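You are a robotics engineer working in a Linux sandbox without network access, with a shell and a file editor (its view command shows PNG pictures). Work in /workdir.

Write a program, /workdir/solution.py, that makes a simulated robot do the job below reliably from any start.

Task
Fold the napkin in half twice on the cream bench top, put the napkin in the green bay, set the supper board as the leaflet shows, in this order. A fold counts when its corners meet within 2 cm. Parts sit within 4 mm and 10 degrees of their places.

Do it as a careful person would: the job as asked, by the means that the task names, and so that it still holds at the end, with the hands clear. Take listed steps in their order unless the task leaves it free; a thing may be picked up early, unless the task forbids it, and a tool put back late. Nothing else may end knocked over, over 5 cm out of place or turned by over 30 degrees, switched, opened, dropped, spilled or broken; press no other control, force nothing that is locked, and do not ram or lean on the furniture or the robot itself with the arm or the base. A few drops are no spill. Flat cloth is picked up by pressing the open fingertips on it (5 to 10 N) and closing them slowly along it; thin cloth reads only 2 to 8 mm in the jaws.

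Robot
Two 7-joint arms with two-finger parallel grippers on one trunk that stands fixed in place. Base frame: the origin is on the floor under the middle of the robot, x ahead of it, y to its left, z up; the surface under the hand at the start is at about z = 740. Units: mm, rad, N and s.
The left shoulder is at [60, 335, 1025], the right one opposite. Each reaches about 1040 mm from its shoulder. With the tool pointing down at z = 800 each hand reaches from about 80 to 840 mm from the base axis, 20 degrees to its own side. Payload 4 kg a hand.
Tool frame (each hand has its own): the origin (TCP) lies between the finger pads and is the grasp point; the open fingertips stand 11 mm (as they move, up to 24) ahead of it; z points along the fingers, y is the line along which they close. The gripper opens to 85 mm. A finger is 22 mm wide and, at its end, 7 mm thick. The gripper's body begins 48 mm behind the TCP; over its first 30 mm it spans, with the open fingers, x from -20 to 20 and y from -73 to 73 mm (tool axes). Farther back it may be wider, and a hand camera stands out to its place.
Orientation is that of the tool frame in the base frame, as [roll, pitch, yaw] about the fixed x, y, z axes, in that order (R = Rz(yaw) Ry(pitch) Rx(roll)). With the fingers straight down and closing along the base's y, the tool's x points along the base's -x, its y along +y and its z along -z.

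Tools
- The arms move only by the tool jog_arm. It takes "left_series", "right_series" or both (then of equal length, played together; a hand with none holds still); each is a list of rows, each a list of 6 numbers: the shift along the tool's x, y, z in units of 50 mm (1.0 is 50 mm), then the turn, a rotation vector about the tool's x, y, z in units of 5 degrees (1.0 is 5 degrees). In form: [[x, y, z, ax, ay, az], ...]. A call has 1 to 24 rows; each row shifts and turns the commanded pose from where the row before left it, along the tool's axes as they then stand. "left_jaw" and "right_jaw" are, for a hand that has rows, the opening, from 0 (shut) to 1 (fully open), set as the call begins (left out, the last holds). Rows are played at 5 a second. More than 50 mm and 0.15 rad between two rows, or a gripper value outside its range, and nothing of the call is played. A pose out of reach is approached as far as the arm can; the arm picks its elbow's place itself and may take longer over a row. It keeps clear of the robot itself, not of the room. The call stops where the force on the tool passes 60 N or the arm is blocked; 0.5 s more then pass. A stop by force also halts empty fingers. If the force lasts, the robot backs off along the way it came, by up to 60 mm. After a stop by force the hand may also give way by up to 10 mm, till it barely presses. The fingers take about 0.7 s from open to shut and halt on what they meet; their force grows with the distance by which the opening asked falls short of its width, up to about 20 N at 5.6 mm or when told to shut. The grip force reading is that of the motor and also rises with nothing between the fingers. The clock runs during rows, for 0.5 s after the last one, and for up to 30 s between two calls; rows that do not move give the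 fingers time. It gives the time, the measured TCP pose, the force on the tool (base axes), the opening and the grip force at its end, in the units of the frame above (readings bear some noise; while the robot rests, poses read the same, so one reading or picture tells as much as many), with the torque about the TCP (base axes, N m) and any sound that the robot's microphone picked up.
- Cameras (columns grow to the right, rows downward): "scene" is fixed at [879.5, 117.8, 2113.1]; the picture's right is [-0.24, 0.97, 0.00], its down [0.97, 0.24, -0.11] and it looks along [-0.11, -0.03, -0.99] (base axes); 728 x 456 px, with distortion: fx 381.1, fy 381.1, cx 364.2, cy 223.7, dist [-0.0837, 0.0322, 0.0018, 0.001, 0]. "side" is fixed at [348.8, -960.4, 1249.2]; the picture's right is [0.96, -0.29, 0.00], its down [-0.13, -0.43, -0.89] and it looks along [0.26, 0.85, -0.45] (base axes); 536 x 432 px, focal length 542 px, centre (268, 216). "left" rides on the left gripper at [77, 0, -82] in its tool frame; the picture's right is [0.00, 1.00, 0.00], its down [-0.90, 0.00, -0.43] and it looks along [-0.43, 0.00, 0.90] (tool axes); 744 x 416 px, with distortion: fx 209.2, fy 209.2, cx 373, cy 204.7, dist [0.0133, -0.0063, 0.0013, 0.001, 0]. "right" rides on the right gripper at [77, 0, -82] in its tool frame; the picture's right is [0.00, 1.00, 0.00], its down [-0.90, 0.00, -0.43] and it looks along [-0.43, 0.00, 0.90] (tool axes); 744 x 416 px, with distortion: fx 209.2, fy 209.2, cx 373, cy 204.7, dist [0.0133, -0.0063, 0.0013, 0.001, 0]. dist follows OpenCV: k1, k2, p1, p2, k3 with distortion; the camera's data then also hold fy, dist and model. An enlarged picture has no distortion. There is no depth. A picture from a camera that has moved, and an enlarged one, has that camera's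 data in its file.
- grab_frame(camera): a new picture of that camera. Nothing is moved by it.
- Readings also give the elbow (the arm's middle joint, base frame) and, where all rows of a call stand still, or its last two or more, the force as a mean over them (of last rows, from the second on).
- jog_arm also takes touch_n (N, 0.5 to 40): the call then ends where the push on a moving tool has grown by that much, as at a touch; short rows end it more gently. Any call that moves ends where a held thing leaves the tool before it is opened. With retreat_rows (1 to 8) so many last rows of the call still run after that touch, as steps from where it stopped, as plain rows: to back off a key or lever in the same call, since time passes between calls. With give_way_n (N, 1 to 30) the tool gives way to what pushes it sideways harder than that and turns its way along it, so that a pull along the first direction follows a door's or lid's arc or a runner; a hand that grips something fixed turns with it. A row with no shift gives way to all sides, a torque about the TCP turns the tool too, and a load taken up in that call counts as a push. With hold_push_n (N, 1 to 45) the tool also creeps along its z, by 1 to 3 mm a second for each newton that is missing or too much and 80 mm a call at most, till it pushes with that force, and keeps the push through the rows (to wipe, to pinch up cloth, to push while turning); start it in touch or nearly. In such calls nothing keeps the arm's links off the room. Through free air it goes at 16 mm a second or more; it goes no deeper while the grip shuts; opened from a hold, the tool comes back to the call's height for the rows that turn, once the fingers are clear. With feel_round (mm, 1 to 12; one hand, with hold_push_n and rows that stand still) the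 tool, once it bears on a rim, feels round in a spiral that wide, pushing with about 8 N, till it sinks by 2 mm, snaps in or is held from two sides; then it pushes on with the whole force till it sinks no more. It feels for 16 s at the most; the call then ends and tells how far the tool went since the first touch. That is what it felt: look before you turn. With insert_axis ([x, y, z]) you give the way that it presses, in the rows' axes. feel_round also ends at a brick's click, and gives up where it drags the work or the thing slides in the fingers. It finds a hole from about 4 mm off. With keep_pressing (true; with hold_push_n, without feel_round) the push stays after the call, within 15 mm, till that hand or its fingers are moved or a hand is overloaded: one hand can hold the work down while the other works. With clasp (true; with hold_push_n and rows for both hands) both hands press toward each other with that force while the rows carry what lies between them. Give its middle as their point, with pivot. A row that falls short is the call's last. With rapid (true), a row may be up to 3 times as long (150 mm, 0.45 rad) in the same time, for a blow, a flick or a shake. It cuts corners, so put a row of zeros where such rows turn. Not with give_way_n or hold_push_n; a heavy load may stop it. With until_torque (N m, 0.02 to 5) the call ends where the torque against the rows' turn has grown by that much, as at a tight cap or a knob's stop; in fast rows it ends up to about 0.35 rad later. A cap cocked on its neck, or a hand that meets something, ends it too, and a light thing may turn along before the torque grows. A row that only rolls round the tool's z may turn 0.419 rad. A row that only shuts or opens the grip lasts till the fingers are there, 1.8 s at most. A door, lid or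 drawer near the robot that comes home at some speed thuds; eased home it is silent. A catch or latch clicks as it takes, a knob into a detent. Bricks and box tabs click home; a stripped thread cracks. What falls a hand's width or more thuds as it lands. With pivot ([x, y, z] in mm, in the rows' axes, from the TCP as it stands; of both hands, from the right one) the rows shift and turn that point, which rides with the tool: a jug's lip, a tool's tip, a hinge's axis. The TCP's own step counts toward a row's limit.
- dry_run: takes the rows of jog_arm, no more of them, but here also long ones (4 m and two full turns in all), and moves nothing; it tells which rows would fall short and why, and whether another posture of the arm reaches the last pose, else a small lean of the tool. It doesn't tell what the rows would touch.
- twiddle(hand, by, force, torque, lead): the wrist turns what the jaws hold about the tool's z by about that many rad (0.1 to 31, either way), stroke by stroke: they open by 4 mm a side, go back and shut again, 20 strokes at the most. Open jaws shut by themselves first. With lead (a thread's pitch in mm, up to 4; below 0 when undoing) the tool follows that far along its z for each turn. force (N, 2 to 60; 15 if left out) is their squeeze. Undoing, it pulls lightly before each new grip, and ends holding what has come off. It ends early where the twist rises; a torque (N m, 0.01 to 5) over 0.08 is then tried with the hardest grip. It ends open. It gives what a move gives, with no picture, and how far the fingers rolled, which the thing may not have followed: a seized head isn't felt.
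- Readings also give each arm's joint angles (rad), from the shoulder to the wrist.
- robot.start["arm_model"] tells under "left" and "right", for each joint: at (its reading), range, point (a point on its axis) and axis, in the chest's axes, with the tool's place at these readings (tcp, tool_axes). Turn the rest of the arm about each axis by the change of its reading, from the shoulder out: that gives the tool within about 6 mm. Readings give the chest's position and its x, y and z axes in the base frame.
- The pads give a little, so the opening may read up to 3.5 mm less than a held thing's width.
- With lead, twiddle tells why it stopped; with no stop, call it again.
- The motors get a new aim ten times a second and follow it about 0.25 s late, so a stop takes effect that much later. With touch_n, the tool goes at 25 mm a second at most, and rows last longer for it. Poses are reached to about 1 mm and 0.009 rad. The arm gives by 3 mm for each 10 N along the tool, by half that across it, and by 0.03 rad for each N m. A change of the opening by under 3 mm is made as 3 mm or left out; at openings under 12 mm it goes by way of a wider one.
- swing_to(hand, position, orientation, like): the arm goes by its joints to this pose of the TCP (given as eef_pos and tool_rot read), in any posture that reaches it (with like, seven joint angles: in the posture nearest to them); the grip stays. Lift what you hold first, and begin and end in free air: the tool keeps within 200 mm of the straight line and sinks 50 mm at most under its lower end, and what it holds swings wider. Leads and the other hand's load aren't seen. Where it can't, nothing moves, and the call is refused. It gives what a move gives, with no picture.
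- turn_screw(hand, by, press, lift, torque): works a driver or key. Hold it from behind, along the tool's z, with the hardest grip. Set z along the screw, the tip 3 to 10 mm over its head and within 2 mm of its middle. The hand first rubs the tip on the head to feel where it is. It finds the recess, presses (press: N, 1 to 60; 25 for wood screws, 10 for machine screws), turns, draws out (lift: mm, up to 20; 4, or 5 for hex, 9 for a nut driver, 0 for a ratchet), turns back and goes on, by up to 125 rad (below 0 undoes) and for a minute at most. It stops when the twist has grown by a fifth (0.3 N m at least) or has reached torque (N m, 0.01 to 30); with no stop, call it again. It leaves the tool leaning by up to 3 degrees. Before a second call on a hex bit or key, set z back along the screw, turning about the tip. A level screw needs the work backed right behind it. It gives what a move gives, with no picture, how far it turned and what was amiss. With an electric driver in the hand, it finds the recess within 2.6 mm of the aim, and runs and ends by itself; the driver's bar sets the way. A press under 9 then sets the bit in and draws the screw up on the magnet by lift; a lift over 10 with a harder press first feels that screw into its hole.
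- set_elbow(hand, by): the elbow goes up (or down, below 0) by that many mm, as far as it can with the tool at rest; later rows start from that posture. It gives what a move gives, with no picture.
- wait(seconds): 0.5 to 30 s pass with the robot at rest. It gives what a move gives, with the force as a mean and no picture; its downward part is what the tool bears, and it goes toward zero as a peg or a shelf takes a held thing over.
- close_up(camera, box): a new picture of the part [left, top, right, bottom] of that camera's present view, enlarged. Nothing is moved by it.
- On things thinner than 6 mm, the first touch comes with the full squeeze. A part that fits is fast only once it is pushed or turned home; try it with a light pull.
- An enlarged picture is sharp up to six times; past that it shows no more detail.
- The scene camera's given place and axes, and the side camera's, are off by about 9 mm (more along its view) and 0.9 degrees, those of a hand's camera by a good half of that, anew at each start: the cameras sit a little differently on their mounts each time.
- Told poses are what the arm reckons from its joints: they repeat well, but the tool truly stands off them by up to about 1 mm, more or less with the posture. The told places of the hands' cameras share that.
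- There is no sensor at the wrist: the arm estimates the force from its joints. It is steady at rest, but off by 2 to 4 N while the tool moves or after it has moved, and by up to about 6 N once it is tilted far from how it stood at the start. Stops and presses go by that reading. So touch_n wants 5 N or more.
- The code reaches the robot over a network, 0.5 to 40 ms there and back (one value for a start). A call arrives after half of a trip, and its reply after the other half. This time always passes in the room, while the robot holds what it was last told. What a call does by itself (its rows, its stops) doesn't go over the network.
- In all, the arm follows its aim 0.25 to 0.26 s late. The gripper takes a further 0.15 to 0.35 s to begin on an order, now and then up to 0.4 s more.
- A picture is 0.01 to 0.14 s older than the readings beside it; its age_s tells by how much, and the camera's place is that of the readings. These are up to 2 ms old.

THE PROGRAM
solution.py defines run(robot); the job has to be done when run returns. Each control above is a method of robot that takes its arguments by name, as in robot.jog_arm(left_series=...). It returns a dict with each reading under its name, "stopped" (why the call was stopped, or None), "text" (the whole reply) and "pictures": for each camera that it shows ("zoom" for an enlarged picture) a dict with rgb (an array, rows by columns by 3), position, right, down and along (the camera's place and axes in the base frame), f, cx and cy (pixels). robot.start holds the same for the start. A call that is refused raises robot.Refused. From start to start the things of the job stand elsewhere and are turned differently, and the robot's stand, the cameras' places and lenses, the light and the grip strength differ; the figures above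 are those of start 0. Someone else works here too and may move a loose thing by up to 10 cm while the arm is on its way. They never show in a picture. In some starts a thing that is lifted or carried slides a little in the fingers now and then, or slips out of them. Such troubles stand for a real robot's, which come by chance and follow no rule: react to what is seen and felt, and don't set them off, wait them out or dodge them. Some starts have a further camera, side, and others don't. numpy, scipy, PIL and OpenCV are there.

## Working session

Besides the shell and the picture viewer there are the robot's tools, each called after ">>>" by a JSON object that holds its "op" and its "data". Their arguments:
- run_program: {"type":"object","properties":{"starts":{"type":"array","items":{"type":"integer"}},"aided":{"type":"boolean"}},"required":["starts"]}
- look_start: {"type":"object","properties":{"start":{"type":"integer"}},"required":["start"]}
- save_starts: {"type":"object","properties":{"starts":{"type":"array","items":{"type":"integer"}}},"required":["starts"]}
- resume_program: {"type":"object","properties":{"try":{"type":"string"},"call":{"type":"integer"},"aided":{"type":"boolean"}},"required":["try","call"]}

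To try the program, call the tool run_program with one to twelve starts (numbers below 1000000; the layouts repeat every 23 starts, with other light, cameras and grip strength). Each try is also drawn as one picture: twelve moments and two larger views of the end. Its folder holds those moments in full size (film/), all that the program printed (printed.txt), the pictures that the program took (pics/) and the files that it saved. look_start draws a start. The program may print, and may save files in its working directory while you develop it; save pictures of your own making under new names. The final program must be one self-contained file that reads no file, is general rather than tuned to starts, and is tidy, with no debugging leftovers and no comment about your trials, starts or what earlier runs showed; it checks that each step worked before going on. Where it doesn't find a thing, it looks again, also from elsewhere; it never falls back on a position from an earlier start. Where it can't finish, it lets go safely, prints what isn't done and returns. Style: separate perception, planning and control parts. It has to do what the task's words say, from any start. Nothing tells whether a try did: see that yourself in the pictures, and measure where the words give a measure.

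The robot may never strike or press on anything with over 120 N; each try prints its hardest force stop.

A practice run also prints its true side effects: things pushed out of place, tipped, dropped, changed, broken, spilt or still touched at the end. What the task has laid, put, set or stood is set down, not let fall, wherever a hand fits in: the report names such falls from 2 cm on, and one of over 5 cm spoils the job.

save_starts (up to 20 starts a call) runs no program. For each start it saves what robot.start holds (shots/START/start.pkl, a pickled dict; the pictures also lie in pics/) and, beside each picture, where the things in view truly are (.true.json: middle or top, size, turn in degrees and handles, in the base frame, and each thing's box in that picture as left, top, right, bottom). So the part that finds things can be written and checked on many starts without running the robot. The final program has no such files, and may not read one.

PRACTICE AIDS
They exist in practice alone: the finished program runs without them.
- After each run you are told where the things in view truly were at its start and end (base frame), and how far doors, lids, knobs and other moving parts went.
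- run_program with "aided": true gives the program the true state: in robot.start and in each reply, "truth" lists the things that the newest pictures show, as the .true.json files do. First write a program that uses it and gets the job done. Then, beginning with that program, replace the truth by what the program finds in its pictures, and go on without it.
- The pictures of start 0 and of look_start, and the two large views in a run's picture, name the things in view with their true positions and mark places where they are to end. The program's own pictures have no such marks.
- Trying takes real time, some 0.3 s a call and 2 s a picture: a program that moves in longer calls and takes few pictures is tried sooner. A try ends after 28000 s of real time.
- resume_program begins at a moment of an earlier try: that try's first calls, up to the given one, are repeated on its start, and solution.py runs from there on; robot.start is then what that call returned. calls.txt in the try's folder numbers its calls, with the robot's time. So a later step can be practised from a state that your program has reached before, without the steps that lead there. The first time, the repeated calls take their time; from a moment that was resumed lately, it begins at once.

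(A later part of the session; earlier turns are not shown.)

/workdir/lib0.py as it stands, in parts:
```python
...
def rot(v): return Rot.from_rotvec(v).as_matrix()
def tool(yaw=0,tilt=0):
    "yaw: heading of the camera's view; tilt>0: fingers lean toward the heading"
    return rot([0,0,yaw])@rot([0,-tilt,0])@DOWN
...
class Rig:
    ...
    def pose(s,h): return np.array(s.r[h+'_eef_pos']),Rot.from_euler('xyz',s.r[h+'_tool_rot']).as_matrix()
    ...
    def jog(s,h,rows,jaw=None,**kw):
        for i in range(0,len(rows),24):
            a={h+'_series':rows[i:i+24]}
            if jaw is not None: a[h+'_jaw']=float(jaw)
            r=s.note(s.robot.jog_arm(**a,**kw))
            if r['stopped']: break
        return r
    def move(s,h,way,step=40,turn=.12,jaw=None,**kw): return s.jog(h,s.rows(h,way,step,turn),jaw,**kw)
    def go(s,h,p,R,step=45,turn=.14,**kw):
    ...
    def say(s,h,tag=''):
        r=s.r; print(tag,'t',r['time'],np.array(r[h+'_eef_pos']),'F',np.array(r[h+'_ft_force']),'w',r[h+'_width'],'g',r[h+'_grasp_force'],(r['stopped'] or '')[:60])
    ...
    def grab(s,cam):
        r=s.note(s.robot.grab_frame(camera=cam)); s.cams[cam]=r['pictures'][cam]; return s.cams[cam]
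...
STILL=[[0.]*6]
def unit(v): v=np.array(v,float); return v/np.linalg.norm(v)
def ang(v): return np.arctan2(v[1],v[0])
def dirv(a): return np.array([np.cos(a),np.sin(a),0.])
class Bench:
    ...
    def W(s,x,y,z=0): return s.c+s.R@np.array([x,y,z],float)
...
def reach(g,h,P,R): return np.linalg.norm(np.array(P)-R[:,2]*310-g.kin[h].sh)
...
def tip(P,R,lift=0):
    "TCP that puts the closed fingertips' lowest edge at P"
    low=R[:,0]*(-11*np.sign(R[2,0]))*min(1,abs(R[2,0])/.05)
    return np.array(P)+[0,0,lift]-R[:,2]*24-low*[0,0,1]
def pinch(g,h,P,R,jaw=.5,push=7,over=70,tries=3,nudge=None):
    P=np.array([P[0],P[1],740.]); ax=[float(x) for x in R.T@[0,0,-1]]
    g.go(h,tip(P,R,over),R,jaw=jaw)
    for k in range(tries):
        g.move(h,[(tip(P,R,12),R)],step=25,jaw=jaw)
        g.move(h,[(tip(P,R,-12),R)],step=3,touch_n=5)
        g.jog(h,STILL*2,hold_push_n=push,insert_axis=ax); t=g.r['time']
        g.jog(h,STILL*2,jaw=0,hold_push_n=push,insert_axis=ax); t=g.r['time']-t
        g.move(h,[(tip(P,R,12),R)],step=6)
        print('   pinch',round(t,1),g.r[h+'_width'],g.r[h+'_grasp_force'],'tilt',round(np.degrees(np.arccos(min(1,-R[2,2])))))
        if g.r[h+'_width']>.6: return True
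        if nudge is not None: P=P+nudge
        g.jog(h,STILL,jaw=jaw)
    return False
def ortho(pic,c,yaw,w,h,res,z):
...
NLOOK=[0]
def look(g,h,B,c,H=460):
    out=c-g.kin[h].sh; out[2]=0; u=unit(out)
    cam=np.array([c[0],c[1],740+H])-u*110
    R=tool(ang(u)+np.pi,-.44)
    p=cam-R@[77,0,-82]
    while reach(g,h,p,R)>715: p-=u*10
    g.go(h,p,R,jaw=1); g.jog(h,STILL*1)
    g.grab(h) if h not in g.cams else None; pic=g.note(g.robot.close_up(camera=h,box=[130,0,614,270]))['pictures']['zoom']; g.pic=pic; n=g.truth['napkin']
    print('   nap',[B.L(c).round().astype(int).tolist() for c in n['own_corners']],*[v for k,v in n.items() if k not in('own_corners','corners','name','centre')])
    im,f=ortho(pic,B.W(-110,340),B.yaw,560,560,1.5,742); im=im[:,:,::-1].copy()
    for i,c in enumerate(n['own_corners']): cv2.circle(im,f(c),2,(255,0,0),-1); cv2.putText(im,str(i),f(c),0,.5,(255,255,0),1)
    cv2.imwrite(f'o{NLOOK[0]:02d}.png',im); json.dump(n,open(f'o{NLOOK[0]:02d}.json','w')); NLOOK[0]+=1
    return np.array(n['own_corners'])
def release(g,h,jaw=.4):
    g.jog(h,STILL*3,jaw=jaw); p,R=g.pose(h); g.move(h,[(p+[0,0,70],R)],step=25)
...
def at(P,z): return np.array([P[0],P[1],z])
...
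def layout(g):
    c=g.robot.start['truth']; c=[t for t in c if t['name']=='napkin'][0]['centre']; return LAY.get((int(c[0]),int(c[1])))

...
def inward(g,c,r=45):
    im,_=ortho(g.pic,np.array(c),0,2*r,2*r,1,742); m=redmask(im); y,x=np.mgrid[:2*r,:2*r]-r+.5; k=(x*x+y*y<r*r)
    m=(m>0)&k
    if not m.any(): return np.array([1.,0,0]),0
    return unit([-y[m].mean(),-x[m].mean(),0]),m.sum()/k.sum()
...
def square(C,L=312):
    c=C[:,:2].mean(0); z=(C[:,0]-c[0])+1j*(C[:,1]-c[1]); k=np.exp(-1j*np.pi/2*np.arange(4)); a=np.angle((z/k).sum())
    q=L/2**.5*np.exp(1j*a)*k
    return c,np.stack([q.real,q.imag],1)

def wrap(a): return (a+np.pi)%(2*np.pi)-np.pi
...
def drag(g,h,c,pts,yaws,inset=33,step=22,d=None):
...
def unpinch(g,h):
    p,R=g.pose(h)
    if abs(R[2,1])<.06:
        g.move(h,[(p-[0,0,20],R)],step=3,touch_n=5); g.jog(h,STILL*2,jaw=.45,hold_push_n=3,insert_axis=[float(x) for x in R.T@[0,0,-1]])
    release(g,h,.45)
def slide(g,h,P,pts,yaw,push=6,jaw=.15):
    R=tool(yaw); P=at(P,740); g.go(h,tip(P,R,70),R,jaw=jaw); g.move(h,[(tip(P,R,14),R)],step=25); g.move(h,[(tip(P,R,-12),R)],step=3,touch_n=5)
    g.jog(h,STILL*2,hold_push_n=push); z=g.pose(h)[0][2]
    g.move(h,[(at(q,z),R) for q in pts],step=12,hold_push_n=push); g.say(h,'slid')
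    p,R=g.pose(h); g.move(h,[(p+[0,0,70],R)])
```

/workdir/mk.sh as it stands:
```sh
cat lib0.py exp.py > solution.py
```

```bash
cd /workdir && python3 - <<'E'
s=open('lib0.py').read()
s=s.replace("im,f=ortho(pic,B.W(-110,340),B.yaw,560,560,1.5,742)","im,f=ortho(pic,B.W(-90,420),B.yaw,640,640,1.6,742)")
s=s.replace("""    print('   nap',[B.L(c).round().astype(int).tolist() for c in n['own_corners']],*[v for k,v in n.items() if k not in('own_corners','corners','name','centre')])""","""    print(NLOOK[0],tag,*['%d,%d,%d'%tuple(B.L(c)) for c in n['own_corners']],*[v for k,v in n.items() if k not in('own_corners','corners','name','centre')])""")
s=s.replace("def look(g,h,B,c,H=460):","def look(g,h,B,c,H=460,tag=''):")
s=s.replace("""        print('   pinch',round(t,1),g.r[h+'_width'],g.r[h+'_grasp_force'],'tilt',round(np.degrees(np.arccos(min(1,-R[2,2])))))
        if g.r[h+'_width']>.6: return True""","""        if g.r[h+'_width']>.6: return True
        print('   miss',round(t,1),'tilt',round(np.degrees(np.arccos(min(1,-R[2,2])))))""")
s=s.replace("""    g.move(h,[(at(q,z),R) for q in pts],step=12,hold_push_n=push); g.say(h,'slid')""","""    g.move(h,[(at(q,z),R) for q in pts],step=12,hold_push_n=push)""")
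s+='''
def level(g,h,pts,axis=None,spread=(0,)):
    "level closing axis near `axis`, least outward lean reaching all pts"
    best=None; far=max(pts,key=lambda p:np.linalg.norm(p-g.kin[h].sh))-g.kin[h].sh
    if axis is None: axis=ang(far)+np.pi/2
    for da in spread:
        yaw=axis+da+np.pi/2
        if dirv(yaw)@far>0: yaw+=np.pi
        for t in np.radians(np.arange(0,51,2.5)):
            if all(reach(g,h,p+[0,0,24],tool(yaw,-t))<715 for p in pts): break
        if best is None or t+abs(da)*.3<best[0]: best=(t+abs(da)*.3,tool(yaw,-t))
    return best[1]
def slide2(g,h,P,Q,push=6,jaw=.12):
    P=at(P,740); Q=at(Q,740); R=level(g,h,[P,Q]); ax=[float(x) for x in R.T@[0,0,-1]]
    g.go(h,tip(P,R,60),R,jaw=jaw); g.move(h,[(tip(P,R,12),R)],step=25); g.move(h,[(tip(P,R,-12),R)],step=3,touch_n=5)
    g.jog(h,STILL*2,hold_push_n=push,insert_axis=ax); p=g.pose(h)[0]
    g.move(h,[(p+Q-P,R)],step=12,hold_push_n=push,insert_axis=ax)
    p,R=g.pose(h); g.move(h,[(p+[0,0,60],R)],step=30)
'''
open('lib0.py','w').write(s)
E
cat > exp.py <<'E'
def fold_move(g,h,P,Q,R,R1,H,over=0,end=6):
    if not pinch(g,h,P,R): return
    w=Rot.from_matrix(R1@R.T).as_rotvec(); way=[]; u=unit(at(Q-P,0))
    for s in np.linspace(0,1,15)[1:]:
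        k=(1-np.cos(np.pi*s))/2; q=P+(Q+u*over-P)*k; Rk=rot(w*k)@R
        way.append((tip(at(q,740),Rk,end+H*np.sin(np.pi*s)),Rk))
    r=g.move(h,way,step=25)
    if r['stopped']: print('  STOP',r['stopped'][:60])
    g.jog(h,STILL*2); release(g,h,.4)
def run(robot):
    g=Rig(robot); B=Bench(g.truth['cream bench top']); k=layout(g); h='right' if k in(5,19) else 'left'
    V=lambda x,y,z=0: at(B.W(x,y),z); D=lambda a: np.radians(a)+B.yaw
    def L(tag=''):
        c=np.mean(g.truth['napkin']['own_corners'],0); c=B.L(c); return look(g,h,B,B.W(-130,max(c[1],360)),tag=tag)
    C=L()
    drag(g,h,C[3],[V(-200,450,25),V(-50,440,25),V(110,300,25),V(110,300,3)],[D(60),D(10),D(-25),D(-25)]); unpinch(g,h); C=L()
    u=unit(at(C[2]-C[0],0)); Q=at(C[0]+u*430,25)
    drag(g,h,C[2],[Q,at(Q,3)],[ang(u)]*2); unpinch(g,h); C=L()
    d,fr=inward(g,C[0])
    if fr>.5: print('hidden'); return
    drag(g,h,C[0],[V(-280,210,20),V(-280,210,3)],[D(-135)]*2); unpinch(g,h); C=L()
    drag(g,h,C[3],[V(-5,205,20),V(-5,205,3)],[D(-45)]*2); unpinch(g,h); C=L()
    for it in range(7):
        c,q=square(C,312); dfc=[(q[i]@q[i]-(C[i,:2]-c)@q[i])/np.linalg.norm(q[i]) for i in range(4)]; err=np.linalg.norm(C[:,:2]-c-q,axis=1)
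        if err.max()<5: break
        i=int(np.argmax(err+dfc)); d,fr=inward(g,C[i]); T=at(c+q[i]*1.04,0)
        slide2(g,h,C[i]+d*24,T+d*24); C=L('s%d'%i)
    if err.max()>14: return
    var=k%3
    # fold: left edge (1,2) onto right edge (0,3)
    for a,b,o in ((2,3,1),(1,0,2)):
        if a==2: C0=C.copy()
        u=unit(at(C0[b]-C0[a],0)); v=unit(at(C0[o]-C0[a],0))
        if var==0:
            if a==2: P=C[a]+u*30+v*16
            else: P=C[a]+inward(g,C[a])[0]*33
            Q=C[b]-u*30+v*16; R=level(g,h,[at(P,740),at(Q,740)],ang(u)); R1=R
            fold_move(g,h,at(P,740),at(Q,740),R,R1,110); C=L('f')
        elif var==1:
            if a==2: P=C[a]+u*30+v*16
            else: P=C[a]+inward(g,C[a])[0]*33
            Q=C[b]-u*30+v*16; R=level(g,h,[at(P,740),at(Q,740)],ang(u)); R1=rot(np.cross([0,0,1],u)*.7)@R
            fold_move(g,h,at(P,740),at(Q,740),R,R1,60,end=10); C=L('f')
        else:
            P=(C[1]+C[2])/2+u*30; Q=(C[0]+C[3])/2-u*30; R=level(g,h,[at(P,740),at(Q,740)],ang(u))
            fold_move(g,h,at(P,740),at(Q,740),R,R,140); C=L('m'); break
E
sh mk.sh
```

```text
(no output)
```

>>> {"op": "run_program", "data": {"starts": [0,1,2,9,10,19,22,18], "aided": true}}

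```text
start 0: the program ran to its end; ended at 168 s after 90 calls; force stops 0; side effects: none; picture: runs/013_start0/film.png
truly, at the start (base frame, mm): napkin middle [689.0, 391.0, 754.0], its own corners [[719.0, 417.0, 740.0], [767.0, 352.0, 741.0], [667.0, 270.0, 744.0], [620.0, 516.0, 741.0]], 35% lying open; cream bench top top [840.0, 130.0, 740.0], turned -90.0 degrees; green bay top [730.0, 60.0, 752.0], turned -90.0 degrees; milk bottle middle [681.0, -400.0, 786.0], turned -165.0 degrees; candle holder middle [556.0, 103.0, 757.0], turned 154.0 degrees; clementine middle [570.0, 15.0, 760.0], turned -110.0 degrees; mince pie middle [563.0, -109.0, 751.0], turned -1.0 degrees; mince pie middle [565.0, -211.0, 751.0], turned -168.0 degrees; candle middle [641.0, -319.0, 766.0], turned 61.0 degrees; candle ring middle [579.0, 197.0, 744.0], turned -71.0 degrees; carrot middle [768.0, -303.0, 749.0], turned 20.0 degrees; candle rest middle [555.0, -290.0, 748.0], turned -90.0 degrees; supper board middle [730.0, -40.0, 753.0], turned -90.0 degrees
truly, at the end (base frame, mm): napkin middle [709.0, 375.0, 744.0], its own corners [[572.0, 280.0, 741.0], [598.0, 349.0, 743.0], [850.0, 387.0, 743.0], [882.0, 324.0, 741.0]], 46% lying open; cream bench top top [840.0, 130.0, 740.0], turned -90.0 degrees; green bay top [730.0, 60.0, 752.0], turned -90.0 degrees; milk bottle middle [681.0, -400.0, 786.0], turned -165.0 degrees; candle holder middle [556.0, 103.0, 757.0], turned 154.0 degrees; clementine middle [570.0, 15.0, 760.0], turned -110.0 degrees; mince pie middle [563.0, -109.0, 751.0], turned -1.0 degrees; mince pie middle [565.0, -211.0, 751.0], turned -168.0 degrees; candle middle [641.0, -319.0, 766.0], turned 61.0 degrees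; candle ring middle [579.0, 197.0, 744.0], turned -71.0 degrees; carrot middle [768.0, -303.0, 749.0], turned 20.0 degrees; candle rest middle [555.0, -290.0, 748.0], turned -90.0 degrees; supper board middle [730.0, -40.0, 753.0], turned -90.0 degrees
0  -121,287,0 -73,222,1 -173,140,4 -220,386,1 787.0 0.35
1  -94,283,0 -193,285,1 -47,503,2 146,266,2 793.0 0.56
2  -52,304,1 -229,533,1 -12,737,10 182,502,4 764.0 0.89
3  -301,189,1 -311,479,1 -6,516,1 1,203,4 758.0 0.9
4  -279,164,1 -289,471,1 24,477,1 20,173,6 759.0 0.93
5 s3 -278,159,1 -283,465,1 27,481,1 35,166,1 748.0 0.96
  GO short 4.265517170160591 [-0.35, 1.18, 0.05, 0.61, -0.23, 0.95, 0.43] [-0.354, 1.175, 0.04, 0.611, -0.216, 0.941, 0.422] None
6 f -265,166,1 -143,424,1 42,188,6 48,188,1 761.0 0.56
7 f -268,150,1 -242,219,3 10,257,3 42,194,1 769.0 0.46

start 1: the program ran to its end; ended at 52 s after 30 calls; force stops 0; side effects: none; picture: runs/013_start1/film.png
truly, at the start (base frame, mm): napkin middle [280.0, 704.0, 754.0], its own corners [[283.0, 758.0, 741.0], [367.0, 730.0, 750.0], [384.0, 621.0, 742.0], [143.0, 700.0, 741.0]], 36% lying open; cream bench top top [573.0, 615.0, 740.0], turned -45.0 degrees; green bay top [545.0, 488.0, 752.0], turned -45.0 degrees; milk bottle middle [797.0, 117.0, 786.0], turned 117.0 degrees; candle holder middle [438.0, 373.0, 757.0], turned 46.0 degrees; clementine middle [485.0, 300.0, 760.0], turned -23.0 degrees; mince pie middle [543.0, 239.0, 751.0], turned -53.0 degrees; mince pie middle [587.0, 159.0, 751.0], turned 54.0 degrees; candle middle [658.0, 185.0, 766.0], turned 51.0 degrees; candle ring middle [358.0, 395.0, 744.0], turned 169.0 degrees; carrot middle [764.0, 202.0, 749.0], turned 40.0 degrees; supper board middle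 [615.0, 417.0, 753.0], turned -45.0 degrees; candle rest middle [668.0, 117.0, 748.0], turned -45.0 degrees
truly, at the end (base frame, mm): napkin middle [175.0, 960.0, 747.0], its own corners [[245.0, 885.0, 741.0], [73.0, 819.0, 741.0], [10.0, 1106.0, 753.0], [311.0, 1084.0, 746.0]], 68% lying open; cream bench top top [573.0, 615.0, 740.0], turned -45.0 degrees; green bay top [545.0, 488.0, 752.0], turned -45.0 degrees; milk bottle middle [797.0, 117.0, 786.0], turned 117.0 degrees; candle holder middle [438.0, 373.0, 757.0], turned 46.0 degrees; clementine middle [485.0, 300.0, 760.0], turned -23.0 degrees; mince pie middle [543.0, 239.0, 751.0], turned -53.0 degrees; mince pie middle [587.0, 159.0, 751.0], turned 54.0 degrees; candle middle [658.0, 185.0, 766.0], turned 51.0 degrees; candle ring middle [358.0, 395.0, 744.0], turned 169.0 degrees; carrot middle [764.0, 202.0, 749.0], turned 40.0 degrees; candle rest middle [668.0, 117.0, 748.0], turned -45.0 degrees
0  -103,306,1 -64,226,10 -129,137,2 -243,364,1 788.0 0.36
1  -54,280,1 -170,219,1 -45,504,2 154,297,8 795.0 0.56
2  -41,422,1 -209,497,1 -50,745,13 146,516,6 783.0 0.68
hidden

start 2: the program ran to its end; ended at 188 s after 119 calls; force stops 0; side effects: none; picture: runs/013_start2/film.png
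truly, at the start (base frame, mm): napkin middle [653.0, 288.0, 755.0], its own corners [[676.0, 315.0, 741.0], [737.0, 261.0, 741.0], [672.0, 187.0, 741.0], [540.0, 365.0, 741.0]], 32% lying open; cream bench top top [840.0, 30.0, 740.0], turned -90.0 degrees; green bay top [730.0, -40.0, 752.0], turned -90.0 degrees; milk bottle middle [766.0, -468.0, 786.0], turned -176.0 degrees; candle holder middle [545.0, -58.0, 757.0], turned -55.0 degrees; clementine middle [576.0, 104.0, 760.0], turned 109.0 degrees; mince pie middle [565.0, -148.0, 751.0], turned -52.0 degrees; mince pie middle [569.0, -241.0, 751.0], turned -81.0 degrees; candle middle [594.0, -491.0, 766.0], turned 140.0 degrees; candle ring middle [688.0, 112.0, 744.0], turned -69.0 degrees; carrot middle [694.0, -386.0, 749.0], turned -1.0 degrees; candle rest middle [555.0, -390.0, 748.0], turned -90.0 degrees; supper board middle [730.0, -140.0, 753.0], turned -90.0 degrees
truly, at the end (base frame, mm): napkin middle [638.0, 245.0, 741.0], its own corners [[549.0, 62.0, 741.0], [478.0, 324.0, 689.0], [726.0, 447.0, 741.0], [840.0, 161.0, 742.0]], 92% lying open; cream bench top top [840.0, 30.0, 740.0], turned -90.0 degrees; green bay top [730.0, -40.0, 752.0], turned -90.0 degrees; milk bottle middle [766.0, -468.0, 786.0], turned -176.0 degrees; candle holder middle [545.0, -58.0, 757.0], turned -55.0 degrees; clementine middle [593.0, 40.0, 760.0], turned 165.0 degrees; mince pie middle [565.0, -148.0, 751.0], turned -52.0 degrees; mince pie middle [569.0, -241.0, 751.0], turned -81.0 degrees; candle middle [594.0, -491.0, 766.0], turned 140.0 degrees; candle ring middle [687.0, 101.0, 744.0], turned -51.0 degrees; carrot middle [694.0, -386.0, 749.0], turned -1.0 degrees; candle rest middle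 [555.0, -390.0, 748.0], turned -90.0 degrees; supper board middle [730.0, -140.0, 753.0], turned -90.0 degrees
0  -164,285,1 -103,231,1 -168,157,1 -300,335,1 789.0 0.32
1  -116,307,1 -214,289,1 -13,528,1 146,278,13 783.0 0.62
2  -79,353,1 -197,589,1 80,726,4 206,460,9 760.0 0.92
3  -311,186,1 -343,435,1 -40,495,1 -16,188,10 758.0 0.89
4  -269,152,1 -326,422,1 -16,470,1 19,178,19 762.0 0.9
5 s0 -283,122,1 -337,399,1 -36,463,1 24,164,2 753.0 0.94
6 s0 -285,102,1 -349,377,1 -50,454,1 21,157,2 753.0 0.94
7 s0 -285,82,1 -360,356,1 -64,443,1 18,149,2 753.0 0.94
8 s0 -285,63,1 -370,334,-1 -78,433,1 15,142,2 755.0 0.94
9 s0 -284,45,1 -376,310,-15 -92,420,1 11,133,2 759.0 0.92
10 s0 -284,25,1 -371,288,-33 -105,409,1 6,123,2 763.0 0.91
11 s1 -291,32,1 -362,294,-51 -114,417,1 0,131,2 758.0 0.92

start 9: the program ran to its end; ended at 210 s after 126 calls; force stops 0; side effects: sb holder on the floor; picture: runs/013_start9/film.png
truly, at the start (base frame, mm): napkin middle [692.0, 393.0, 757.0], its own corners [[718.0, 434.0, 741.0], [776.0, 372.0, 752.0], [712.0, 326.0, 741.0], [578.0, 474.0, 741.0]], 32% lying open; cream bench top top [840.0, 130.0, 740.0], turned -90.0 degrees; green bay top [730.0, 60.0, 752.0], turned -90.0 degrees; milk bottle middle [576.0, -398.0, 786.0], turned -138.0 degrees; candle holder middle [544.0, 67.0, 757.0], turned -37.0 degrees; clementine middle [568.0, -17.0, 760.0], turned -148.0 degrees; mince pie middle [576.0, -121.0, 751.0], turned 172.0 degrees; mince pie middle [695.0, -391.0, 751.0], turned -126.0 degrees; candle middle [843.0, -342.0, 766.0], turned 44.0 degrees; candle ring middle [605.0, 215.0, 744.0], turned 100.0 degrees; carrot middle [681.0, -294.0, 749.0], turned 10.0 degrees; candle rest middle [555.0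, -290.0, 748.0], turned -90.0 degrees; supper board middle [730.0, -40.0, 753.0], turned -90.0 degrees
truly, at the end (base frame, mm): napkin middle [633.0, 92.0, 750.0], its own corners [[622.0, -59.0, 743.0], [464.0, 56.0, 713.0], [594.0, 281.0, 741.0], [783.0, 169.0, 741.0]], 60% lying open; cream bench top top [840.0, 130.0, 740.0], turned -90.0 degrees; green bay top [793.0, 31.0, 752.0], turned -86.0 degrees; milk bottle middle [576.0, -398.0, 786.0], turned -138.0 degrees; candle holder middle [535.0, 45.0, 17.0], turned -42.0 degrees; clementine middle [568.0, -17.0, 760.0], turned -148.0 degrees; mince pie middle [576.0, -121.0, 751.0], turned 172.0 degrees; mince pie middle [695.0, -391.0, 751.0], turned -126.0 degrees; candle middle [843.0, -342.0, 766.0], turned 44.0 degrees; candle ring middle [606.0, -21.0, 744.0], turned 92.0 degrees; carrot middle [681.0, -294.0, 749.0], turned 10.0 degrees; candle rest middle [555.0, -290.0, 748.0], turned -90.0 degrees
0  -122,304,1 -64,242,12 -128,196,1 -262,344,1 791.0 0.32
1  -68,293,2 -180,239,1 -35,512,1 139,281,14 792.0 0.56
2  -69,394,1 -211,533,1 6,737,1 158,499,4 782.0 0.71
3  -302,244,1 -374,357,-28 -120,495,10 -9,224,2 761.0 0.74
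   miss 2.6 tilt 10
4  -247,214,1 -347,344,1 -57,458,1 35,176,1 761.0 0.79
5 s0 -267,102,1 -376,213,-20 -146,392,1 27,147,1 766.0 0.78
6 s0 -258,-9,1 -374,67,-36 -193,295,2 -7,65,1 791.0 0.68
7 s0 -236,-123,1 -351,-31,4 -262,181,1 -78,91,1 789.0 0.47
8 s1 -238,-121,1 -372,-37,-24 -262,188,1 -78,91,1 786.0 0.51
9 s0 -196,-203,4 -320,-40,13 -248,143,1 -57,39,1 788.0 0.5
10 s1 -196,-203,4 -348,-66,1 -248,143,1 -57,39,1 788.0 0.54
11 s1 -218,-189,3 -376,-74,-27 -246,151,1 -57,39,1 782.0 0.6

start 10: the program ran to its end; ended at 162 s after 98 calls; force stops 0; side effects: none; picture: runs/013_start10/film.png
truly, at the start (base frame, mm): napkin middle [674.0, 239.0, 755.0], its own corners [[711.0, 274.0, 741.0], [757.0, 208.0, 752.0], [683.0, 139.0, 741.0], [564.0, 319.0, 741.0]], 35% lying open; cream bench top top [840.0, 30.0, 740.0], turned -90.0 degrees; green bay top [762.0, -252.0, 752.0], turned 93.0 degrees; milk bottle middle [644.0, -483.0, 786.0], turned -134.0 degrees; candle holder middle [562.0, -15.0, 757.0], turned -120.0 degrees; clementine middle [575.0, -113.0, 760.0], turned -84.0 degrees; mince pie middle [586.0, -213.0, 751.0], turned -72.0 degrees; mince pie middle [574.0, -307.0, 751.0], turned -66.0 degrees; candle middle [839.0, -455.0, 766.0], turned 6.0 degrees; candle ring middle [534.0, 66.0, 744.0], turned 114.0 degrees; carrot middle [667.0, -416.0, 749.0], turned -1.0 degrees; candle rest middle [555.0, -390.0, 748.0], turned -90.0 degrees
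truly, at the end (base frame, mm): napkin middle [683.0, 276.0, 743.0], its own corners [[551.0, 171.0, 752.0], [576.0, 238.0, 751.0], [839.0, 222.0, 743.0], [852.0, 231.0, 742.0]], 49% lying open; cream bench top top [840.0, 30.0, 740.0], turned -90.0 degrees; green bay top [762.0, -252.0, 752.0], turned 93.0 degrees; milk bottle middle [644.0, -483.0, 786.0], turned -134.0 degrees; candle holder middle [562.0, -15.0, 757.0], turned -120.0 degrees; clementine middle [575.0, -113.0, 760.0], turned -84.0 degrees; mince pie middle [586.0, -213.0, 751.0], turned -72.0 degrees; mince pie middle [574.0, -307.0, 751.0], turned -66.0 degrees; candle middle [839.0, -455.0, 766.0], turned 6.0 degrees; candle ring middle [534.0, 66.0, 744.0], turned 114.0 degrees; carrot middle [667.0, -416.0, 749.0], turned -1.0 degrees; candle rest middle [555.0, -390.0, 748.0], turned -90.0 degrees
0  -129,244,1 -83,178,12 -157,109,1 -276,289,1 788.0 0.35
1  -120,246,1 -202,201,1 -74,482,6 144,282,7 790.0 0.58
2  -94,275,4 -239,474,2 -50,700,13 141,470,13 771.0 0.83
3  -307,195,18 -309,485,2 -24,520,13 -10,221,12 760.0 0.87
4  -270,168,18 -289,469,1 15,478,12 18,175,3 762.0 0.91
5 s0 -289,156,11 -293,463,1 7,476,12 17,173,7 753.0 0.93
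6 s1 -291,160,12 -304,470,1 4,483,12 14,175,7 752.0 0.97
7 f -285,173,6 -161,452,1 26,238,6 23,193,8 771.0 0.6
8 f -289,141,12 -264,208,11 -1,192,3 12,201,2 766.0 0.49

start 19: the program ran to its end; ended at 53 s after 28 calls; force stops 0; side effects: none; picture: runs/013_start19/film.png
truly, at the start (base frame, mm): napkin middle [673.0, -253.0, 755.0], its own corners [[713.0, -270.0, 741.0], [672.0, -335.0, 744.0], [583.0, -325.0, 741.0], [705.0, -115.0, 743.0]], 33% lying open; cream bench top top [615.0, -573.0, 740.0], turned -135.0 degrees; green bay top [488.0, -544.0, 752.0], turned -135.0 degrees; milk bottle middle [234.0, -914.0, 786.0], turned 90.0 degrees; candle holder middle [387.0, -404.0, 757.0], turned -137.0 degrees; clementine middle [302.0, -497.0, 760.0], turned -101.0 degrees; mince pie middle [97.0, -780.0, 751.0], turned -143.0 degrees; mince pie middle [205.0, -598.0, 751.0], turned -124.0 degrees; candle middle [335.0, -950.0, 766.0], turned -99.0 degrees; candle ring middle [519.0, -333.0, 744.0], turned 3.0 degrees; carrot middle [244.0, -808.0, 749.0], turned -32.0 degrees; candle rest middle [117.0, -668.0, 748.0], turned -135.0 degrees
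truly, at the end (base frame, mm): napkin middle [863.0, -265.0, 745.0], its own corners [[746.0, -292.0, 741.0], [752.0, -106.0, 741.0], [1043.0, -140.0, 757.0], [971.0, -430.0, 753.0]], 76% lying open; cream bench top top [615.0, -573.0, 740.0], turned -135.0 degrees; green bay top [488.0, -544.0, 752.0], turned -135.0 degrees; milk bottle middle [234.0, -914.0, 786.0], turned 90.0 degrees; candle holder middle [387.0, -404.0, 757.0], turned -137.0 degrees; clementine middle [302.0, -497.0, 760.0], turned -101.0 degrees; mince pie middle [97.0, -780.0, 751.0], turned -143.0 degrees; mince pie middle [205.0, -598.0, 751.0], turned -124.0 degrees; candle middle [335.0, -950.0, 766.0], turned -99.0 degrees; candle ring middle [519.0, -333.0, 744.0], turned 3.0 degrees; carrot middle [244.0, -808.0, 749.0], turned -32.0 degrees
0  -144,283,1 -127,208,4 -197,152,1 -260,387,3 791.0 0.33
1  -117,281,1 -222,272,1 -31,519,1 145,275,11 778.0 0.63
   short 117.44627567346706 [0.161, 1.588, -0.545, 0.063, 0.557, 0.71, 0.34]
2  -106,291,1 -233,427,1 -3,608,17 150,352,13 768.0 0.76
hidden

start 22: the program ran to its end; ended at 157 s after 89 calls; force stops 0; side effects: none; picture: runs/013_start22/film.png
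truly, at the start (base frame, mm): napkin middle [679.0, 279.0, 755.0], its own corners [[693.0, 316.0, 741.0], [759.0, 264.0, 741.0], [729.0, 183.0, 741.0], [563.0, 349.0, 741.0]], 32% lying open; cream bench top top [840.0, 30.0, 740.0], turned -90.0 degrees; green bay top [730.0, -40.0, 752.0], turned -90.0 degrees; milk bottle middle [807.0, -398.0, 786.0], turned 10.0 degrees; candle holder middle [546.0, 18.0, 757.0], turned -20.0 degrees; clementine middle [564.0, -260.0, 760.0], turned 80.0 degrees; mince pie middle [555.0, -170.0, 751.0], turned -174.0 degrees; mince pie middle [547.0, -462.0, 751.0], turned 96.0 degrees; candle middle [886.0, -457.0, 766.0], turned 94.0 degrees; candle ring middle [577.0, 118.0, 744.0], turned 115.0 degrees; carrot middle [708.0, -403.0, 749.0], turned -2.0 degrees; candle rest middle [555.0, -390.0, 748.0], turned -90.0 degrees; supper board middle [730.0, -140.0, 753.0], turned -90.0 degrees
truly, at the end (base frame, mm): napkin middle [702.0, 265.0, 743.0], its own corners [[578.0, 148.0, 749.0], [595.0, 229.0, 751.0], [857.0, 211.0, 741.0], [876.0, 228.0, 746.0]], 50% lying open; cream bench top top [840.0, 30.0, 740.0], turned -90.0 degrees; green bay top [730.0, -40.0, 752.0], turned -90.0 degrees; milk bottle middle [807.0, -398.0, 786.0], turned 10.0 degrees; candle holder middle [546.0, 18.0, 757.0], turned -20.0 degrees; clementine middle [564.0, -260.0, 760.0], turned 80.0 degrees; mince pie middle [555.0, -170.0, 751.0], turned -174.0 degrees; mince pie middle [547.0, -462.0, 751.0], turned 96.0 degrees; candle middle [886.0, -457.0, 766.0], turned 94.0 degrees; candle ring middle [577.0, 118.0, 744.0], turned 115.0 degrees; carrot middle [708.0, -403.0, 749.0], turned -2.0 degrees; candle rest middle [555.0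, -390.0, 748.0], turned -90.0 degrees; supper board middle [730.0, -140.0, 753.0], turned -90.0 degrees
0  -147,286,1 -81,234,1 -111,153,1 -277,319,1 788.0 0.32
1  -73,289,1 -154,274,1 -87,482,2 143,281,4 787.0 0.47
2  -72,314,1 -254,486,1 -119,751,13 116,555,9 769.0 0.8
3  -299,182,17 -342,471,1 -54,554,14 -8,253,8 762.0 0.84
4  -280,158,10 -294,466,1 20,475,6 15,177,17 762.0 0.91
5 s3 -275,149,10 -287,456,1 24,479,5 36,166,6 750.0 0.96
  GO short 5.096740192710926 [0.36, 0.17, 0.56, 1.64, -0.16, 0.93, 0.15] [0.372, 0.183, 0.567, 1.609, -0.159, 0.948, 0.148] None
6 f -267,159,3 -146,440,1 43,227,1 46,186,6 772.0 0.59
7 f -262,118,9 -245,199,11 17,181,1 36,198,6 758.0 0.5

start 18: the program ran to its end; ended at 186 s after 108 calls; force stops 0; side effects: none; picture: runs/013_start18/film.png
truly, at the start (base frame, mm): napkin middle [682.0, 228.0, 756.0], its own corners [[714.0, 276.0, 741.0], [754.0, 191.0, 743.0], [693.0, 154.0, 741.0], [586.0, 336.0, 741.0]], 33% lying open; cream bench top top [840.0, -70.0, 740.0], turned -90.0 degrees; green bay top [730.0, -140.0, 752.0], turned -90.0 degrees; milk bottle middle [878.0, -549.0, 786.0], turned 5.0 degrees; candle holder middle [545.0, -153.0, 757.0], turned 11.0 degrees; clementine middle [553.0, -233.0, 760.0], turned -90.0 degrees; mince pie middle [537.0, -352.0, 751.0], turned -63.0 degrees; mince pie middle [782.0, -513.0, 751.0], turned 120.0 degrees; candle middle [610.0, -549.0, 766.0], turned -123.0 degrees; candle ring middle [545.0, 40.0, 744.0], turned 165.0 degrees; carrot middle [656.0, -494.0, 749.0], turned 1.0 degrees; candle rest middle [555.0, -490.0, 748.0], turned -90.0 degrees; supper board middle [730.0, -240.0, 753.0], turned -90.0 degrees
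truly, at the end (base frame, mm): napkin middle [704.0, 160.0, 744.0], its own corners [[577.0, 64.0, 753.0], [599.0, 138.0, 749.0], [849.0, 160.0, 742.0], [878.0, 113.0, 742.0]], 46% lying open; cream bench top top [840.0, -70.0, 740.0], turned -90.0 degrees; green bay top [730.0, -140.0, 752.0], turned -90.0 degrees; milk bottle middle [878.0, -549.0, 786.0], turned 5.0 degrees; candle holder middle [545.0, -153.0, 757.0], turned 11.0 degrees; clementine middle [553.0, -233.0, 760.0], turned -90.0 degrees; mince pie middle [537.0, -352.0, 751.0], turned -63.0 degrees; mince pie middle [782.0, -513.0, 751.0], turned 120.0 degrees; candle middle [610.0, -549.0, 766.0], turned -123.0 degrees; candle ring middle [545.0, 40.0, 744.0], turned 165.0 degrees; carrot middle [656.0, -494.0, 749.0], turned 1.0 degrees; candle rest middle [555.0, -490.0, 748.0], turned -90.0 degrees; supper board middle [730.0, -240.0, 753.0], turned -90.0 degrees
0  -126,346,1 -86,261,3 -147,224,1 -254,406,1 790.0 0.33
1  -52,292,1 -189,258,1 -54,470,1 142,279,5 790.0 0.55
2  -62,392,8 -214,562,1 -39,807,1 115,556,6 776.0 0.68
3  -294,195,22 -310,472,1 -93,543,1 -17,249,7 774.0 0.74
4  -262,156,14 -292,458,1 22,475,1 17,173,15 758.0 0.92
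5 s3 -256,147,15 -282,446,1 27,475,1 46,162,3 755.0 0.96
6 s0 -267,135,12 -285,441,1 21,466,1 38,157,4 752.0 0.95
7 s1 -270,140,12 -292,448,1 22,467,1 34,157,4 752.0 0.97
8 f -264,153,9 -132,419,1 42,183,5 46,178,1 769.0 0.57
9 f -263,134,13 -241,208,9 9,230,2 38,183,2 765.0 0.46
```

```bash
cd /workdir
python3 - <<'E'
import cv2,numpy as np,glob
rows=[]
for s,ix in ((0,(2,3,5,6,7)),(10,(2,3,6,7,8)),(22,(2,3,5,6,7)),(18,(1,2,7,8,9))):
    rows.append(np.hstack([cv2.resize(cv2.imread(f'runs/013_start{s}/o{i:02d}.png'),(300,300),interpolation=cv2.INTER_AREA) for i in ix]))
rows.append(np.hstack([cv2.resize(cv2.imread(f'runs/013_start{s}/o{i:02d}.png'),(300,300),interpolation=cv2.INTER_AREA) for s,i in ((1,1),(1,2),(9,1),(9,2),(9,4))]))
cv2.imwrite('v/m.png',np.vstack(rows))
E
```

```text
(no output)
```

View /workdir/v/m.png

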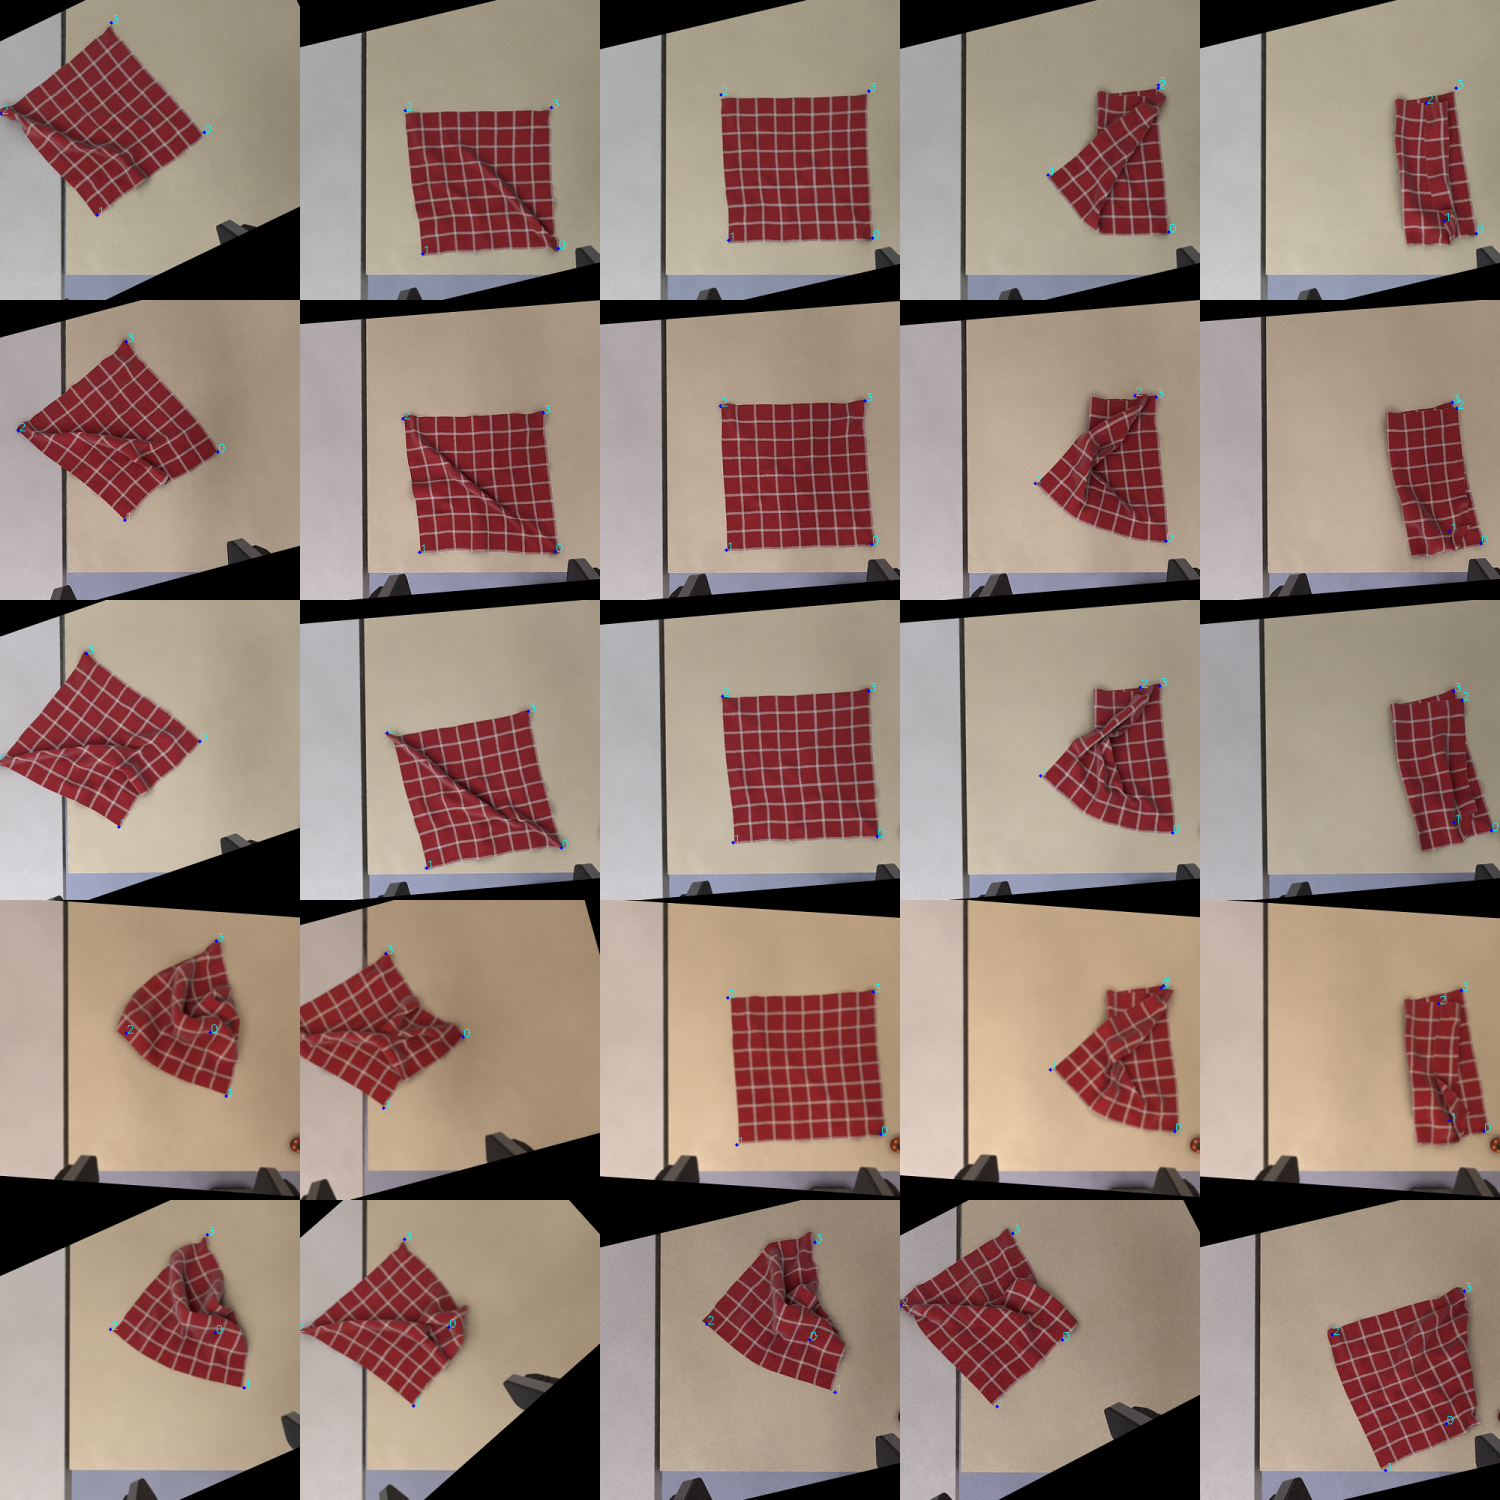

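```bash
cd /workdir && for s in 0 10 22 18; do echo == $s; grep -n close_up runs/013_start$s/calls.txt | cut -c1-70 | tail -4; done
cat > exp.py <<'E'
def press(g,h,P,R,jaw,push=7,over=60):
    P=at(P,740); ax=[float(x) for x in R.T@[0,0,-1]]
    g.go(h,tip(P,R,over),R,jaw=jaw); g.move(h,[(tip(P,R,12),R)],step=25); g.move(h,[(tip(P,R,-12),R)],step=3,touch_n=5)
    g.jog(h,STILL*2,hold_push_n=push,insert_axis=ax); return ax
def pinch2(g,h,P,R,jaw=.45,pre=None,push=7):
    ax=press(g,h,P,R,jaw,push)
    if pre is not None:
        g.move(h,[(g.pose(h)[0]+pre,R)],step=10,hold_push_n=push,insert_axis=ax); P=P+pre
    g.jog(h,STILL*2,jaw=0,hold_push_n=push,insert_axis=ax); g.move(h,[(tip(at(P,740),R,10),R)],step=6)
    print('  w',g.r[h+'_width']); return g.r[h+'_width']>.6,at(P,740)
def arc(g,h,P,Q,R,R1,H,end=10,pivot=None):
    w=Rot.from_matrix(R1@R.T).as_rotvec(); way=[]
    for s in np.linspace(0,1,15)[1:]:
        k=(1-np.cos(np.pi*s))/2; q=at(P+(Q-P)*k,end+H*np.sin(np.pi*s)); Rk=rot(w*k)@R
        if pivot is not None:
            d=q-at(pivot[0],0); r=np.linalg.norm(d[:2]); m=np.sqrt(max(pivot[1]**2-q[2]**2,1))
            if r>m: q[:2]=pivot[0][:2]+d[:2]*m/r
        way.append((tip(at(q,740),Rk,q[2]),Rk))
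    r=g.move(h,way,step=25)
    if r['stopped']: print('  STOP',r['stopped'][:60])
    g.jog(h,STILL*2); g.grab(h); release(g,h,.4)
def run(robot):
    g=Rig(robot); B=Bench(g.truth['cream bench top']); h='left'
    V=lambda x,y,z=0: at(B.W(x,y),z); D=lambda a: np.radians(a)+B.yaw
    def L(tag=''): return look(g,h,B,B.W(-130,360),tag=tag)
    C=L(); C0=C.copy(); k={-278:0,-291:10,-275:22,-270:18}[int(B.L(C[0])[0])]; print('layout',k)
    seq={0:((2,1,3),(3,0,2)),10:((2,1,3),(3,0,2)),22:((2,3,1),(1,0,2)),18:()}[k]; extra={0:0,10:.9,22:.7,18:0}[k]
    for n,(a,b,o) in enumerate(seq):
        u=unit(at(C0[b]-C0[a],0)); v=unit(at(C0[o]-C0[a],0))
        vl=unit(at(C[o]-C[a],0)); ul=np.cross([0,0,1],vl)*np.sign(np.cross(v,u)[2])
        if n:
            d=inward(g,C[a])[0]; sg=np.sign(np.cross(v,u)[2]); vl=rot([0,0,-sg*np.pi/4])@d; ul=rot([0,0,sg*np.pi/4])@d
        P=at(C[a]+vl*30+ul*7,740); Q=at(C[b]+v*46-u*12,740)
        R=level(g,h,[P],ang(vl)); ok,P=pinch2(g,h,P,R,pre=vl*18)
        yaw=ang(R[:,1]); dy=wrap(ang(v)-ang(vl)); R1=rot(np.cross([0,0,1],u)*extra)@rot([0,0,dy])@R
        if -R1[2,2]<.45: R1=rot(np.cross([0,0,1],u)*(extra-.3))@rot([0,0,dy])@R
        arc(g,h,P,Q,R,R1,80,pivot=(C[o],262) if n else None); C=L('f')
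    if k==18:
        u=unit(at(C[0]-C[3],0)); P=at((C[2]+C[3])/2+u*7,740); Q=at((C[0]+C[1])/2-u*12,740); R=level(g,h,[P],ang(C[2]-C[3]))
        ok,P=pinch2(g,h,P,R,jaw=.8); arc(g,h,P,Q,R,rot(np.cross([0,0,1],u)*.6)@R,150); C=L('m'); return
    for (a,b,o),F in zip(seq,(2,4)):
        u=unit(at(C0[b]-C0[a],0)); v=unit(at(C0[o]-C0[a],0)); P=at(C[a]+v*25-u*25,740); R=level(g,h,[P]); ax=press(g,h,P,R,0,F)
        g.jog(h,STILL*3,hold_push_n=F,insert_axis=ax); g.say(h,'p'); g.move(h,[(g.pose(h)[0]+u*20,R)],step=5,hold_push_n=F,insert_axis=ax); g.say(h,'p'); g.move(h,[(g.pose(h)[0]+[0,0,50],R)]); C=L('top%d'%a)
E
sh mk.sh
```

```text
== 0
54:54 100.8 s close_up
63:63 115.7 s close_up
77:77 145.4 s close_up
90:90 168.4 s close_up
== 10
63:63 103.1 s close_up
72:72 112.9 s close_up
85:85 140.8 s close_up
98:98 162.3 s close_up
== 22
54:54 94.4 s close_up
63:63 108.2 s close_up
76:76 133.8 s close_up
89:89 157.5 s close_up
== 18
72:72 124.7 s close_up
81:81 134.8 s close_up
95:95 164.3 s close_up
108:108 185.5 s close_up
```

>>> {"op": "resume_program", "data": {"try": "013_start0", "call": 63, "aided": true}}

```text
start 0: the program ran to its end; ended at 188 s after 54 calls; force stops 0; side effects: none; picture: runs/014_start0/film.png
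truly, at the start (base frame, mm): napkin middle [689.0, 391.0, 754.0], its own corners [[719.0, 417.0, 740.0], [767.0, 352.0, 741.0], [667.0, 270.0, 744.0], [620.0, 516.0, 741.0]], 35% lying open; cream bench top top [840.0, 130.0, 740.0], turned -90.0 degrees; green bay top [730.0, 60.0, 752.0], turned -90.0 degrees; milk bottle middle [681.0, -400.0, 786.0], turned -165.0 degrees; candle holder middle [556.0, 103.0, 757.0], turned 154.0 degrees; clementine middle [570.0, 15.0, 760.0], turned -110.0 degrees; mince pie middle [563.0, -109.0, 751.0], turned -1.0 degrees; mince pie middle [565.0, -211.0, 751.0], turned -168.0 degrees; candle middle [641.0, -319.0, 766.0], turned 61.0 degrees; candle ring middle [579.0, 197.0, 744.0], turned -71.0 degrees; carrot middle [768.0, -303.0, 749.0], turned 20.0 degrees; candle rest middle [555.0, -290.0, 748.0], turned -90.0 degrees; supper board middle [730.0, -40.0, 753.0], turned -90.0 degrees
truly, at the end (base frame, mm): napkin middle [598.0, 446.0, 745.0], its own corners [[540.0, 285.0, 741.0], [533.0, 595.0, 741.0], [547.0, 583.0, 754.0], [580.0, 318.0, 747.0]], 41% lying open; cream bench top top [840.0, 130.0, 740.0], turned -90.0 degrees; green bay top [730.0, 60.0, 752.0], turned -90.0 degrees; milk bottle middle [681.0, -400.0, 786.0], turned -165.0 degrees; candle holder middle [556.0, 103.0, 757.0], turned 154.0 degrees; clementine middle [570.0, 15.0, 760.0], turned -110.0 degrees; mince pie middle [563.0, -109.0, 751.0], turned -1.0 degrees; mince pie middle [565.0, -211.0, 751.0], turned -168.0 degrees; candle middle [641.0, -319.0, 766.0], turned 61.0 degrees; candle ring middle [579.0, 197.0, 744.0], turned -71.0 degrees; carrot middle [768.0, -303.0, 749.0], turned 20.0 degrees; candle rest middle [555.0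, -290.0, 748.0], turned -90.0 degrees; supper board middle [730.0, -40.0, 753.0], turned -90.0 degrees
0  -278,159,1 -283,465,1 27,481,1 35,166,1 748.0 0.96
layout 0
  w 2.3
1 f -264,154,1 -289,464,1 -273,449,19 -43,330,2 772.0 0.52
  w 2.1
2 f -276,152,1 -288,464,1 -273,452,14 -241,186,11 775.0 0.41
p t 171.1 [592.9 558.  765.4] F [-1.2  0.4  1.4] w 0.0 g 16.3 
p t 172.6 [572.6 557.4 765.2] F [-0.7 -0.7  2.6] w 0.0 g 16.1 
3 top2 -275,151,1 -309,461,1 -295,450,15 -238,187,7 771.0 0.42
p t 182.8 [626.8 342.7 765.2] F [-0.2  0.3  4.1] w 0.0 g 16.4 
p t 184.3 [606.4 342.4 765.2] F [-0.9 -0.3  4.1] w 0.0 g 15.9 
4 top3 -300,155,1 -307,465,1 -293,453,14 -260,188,7 771.0 0.41
```

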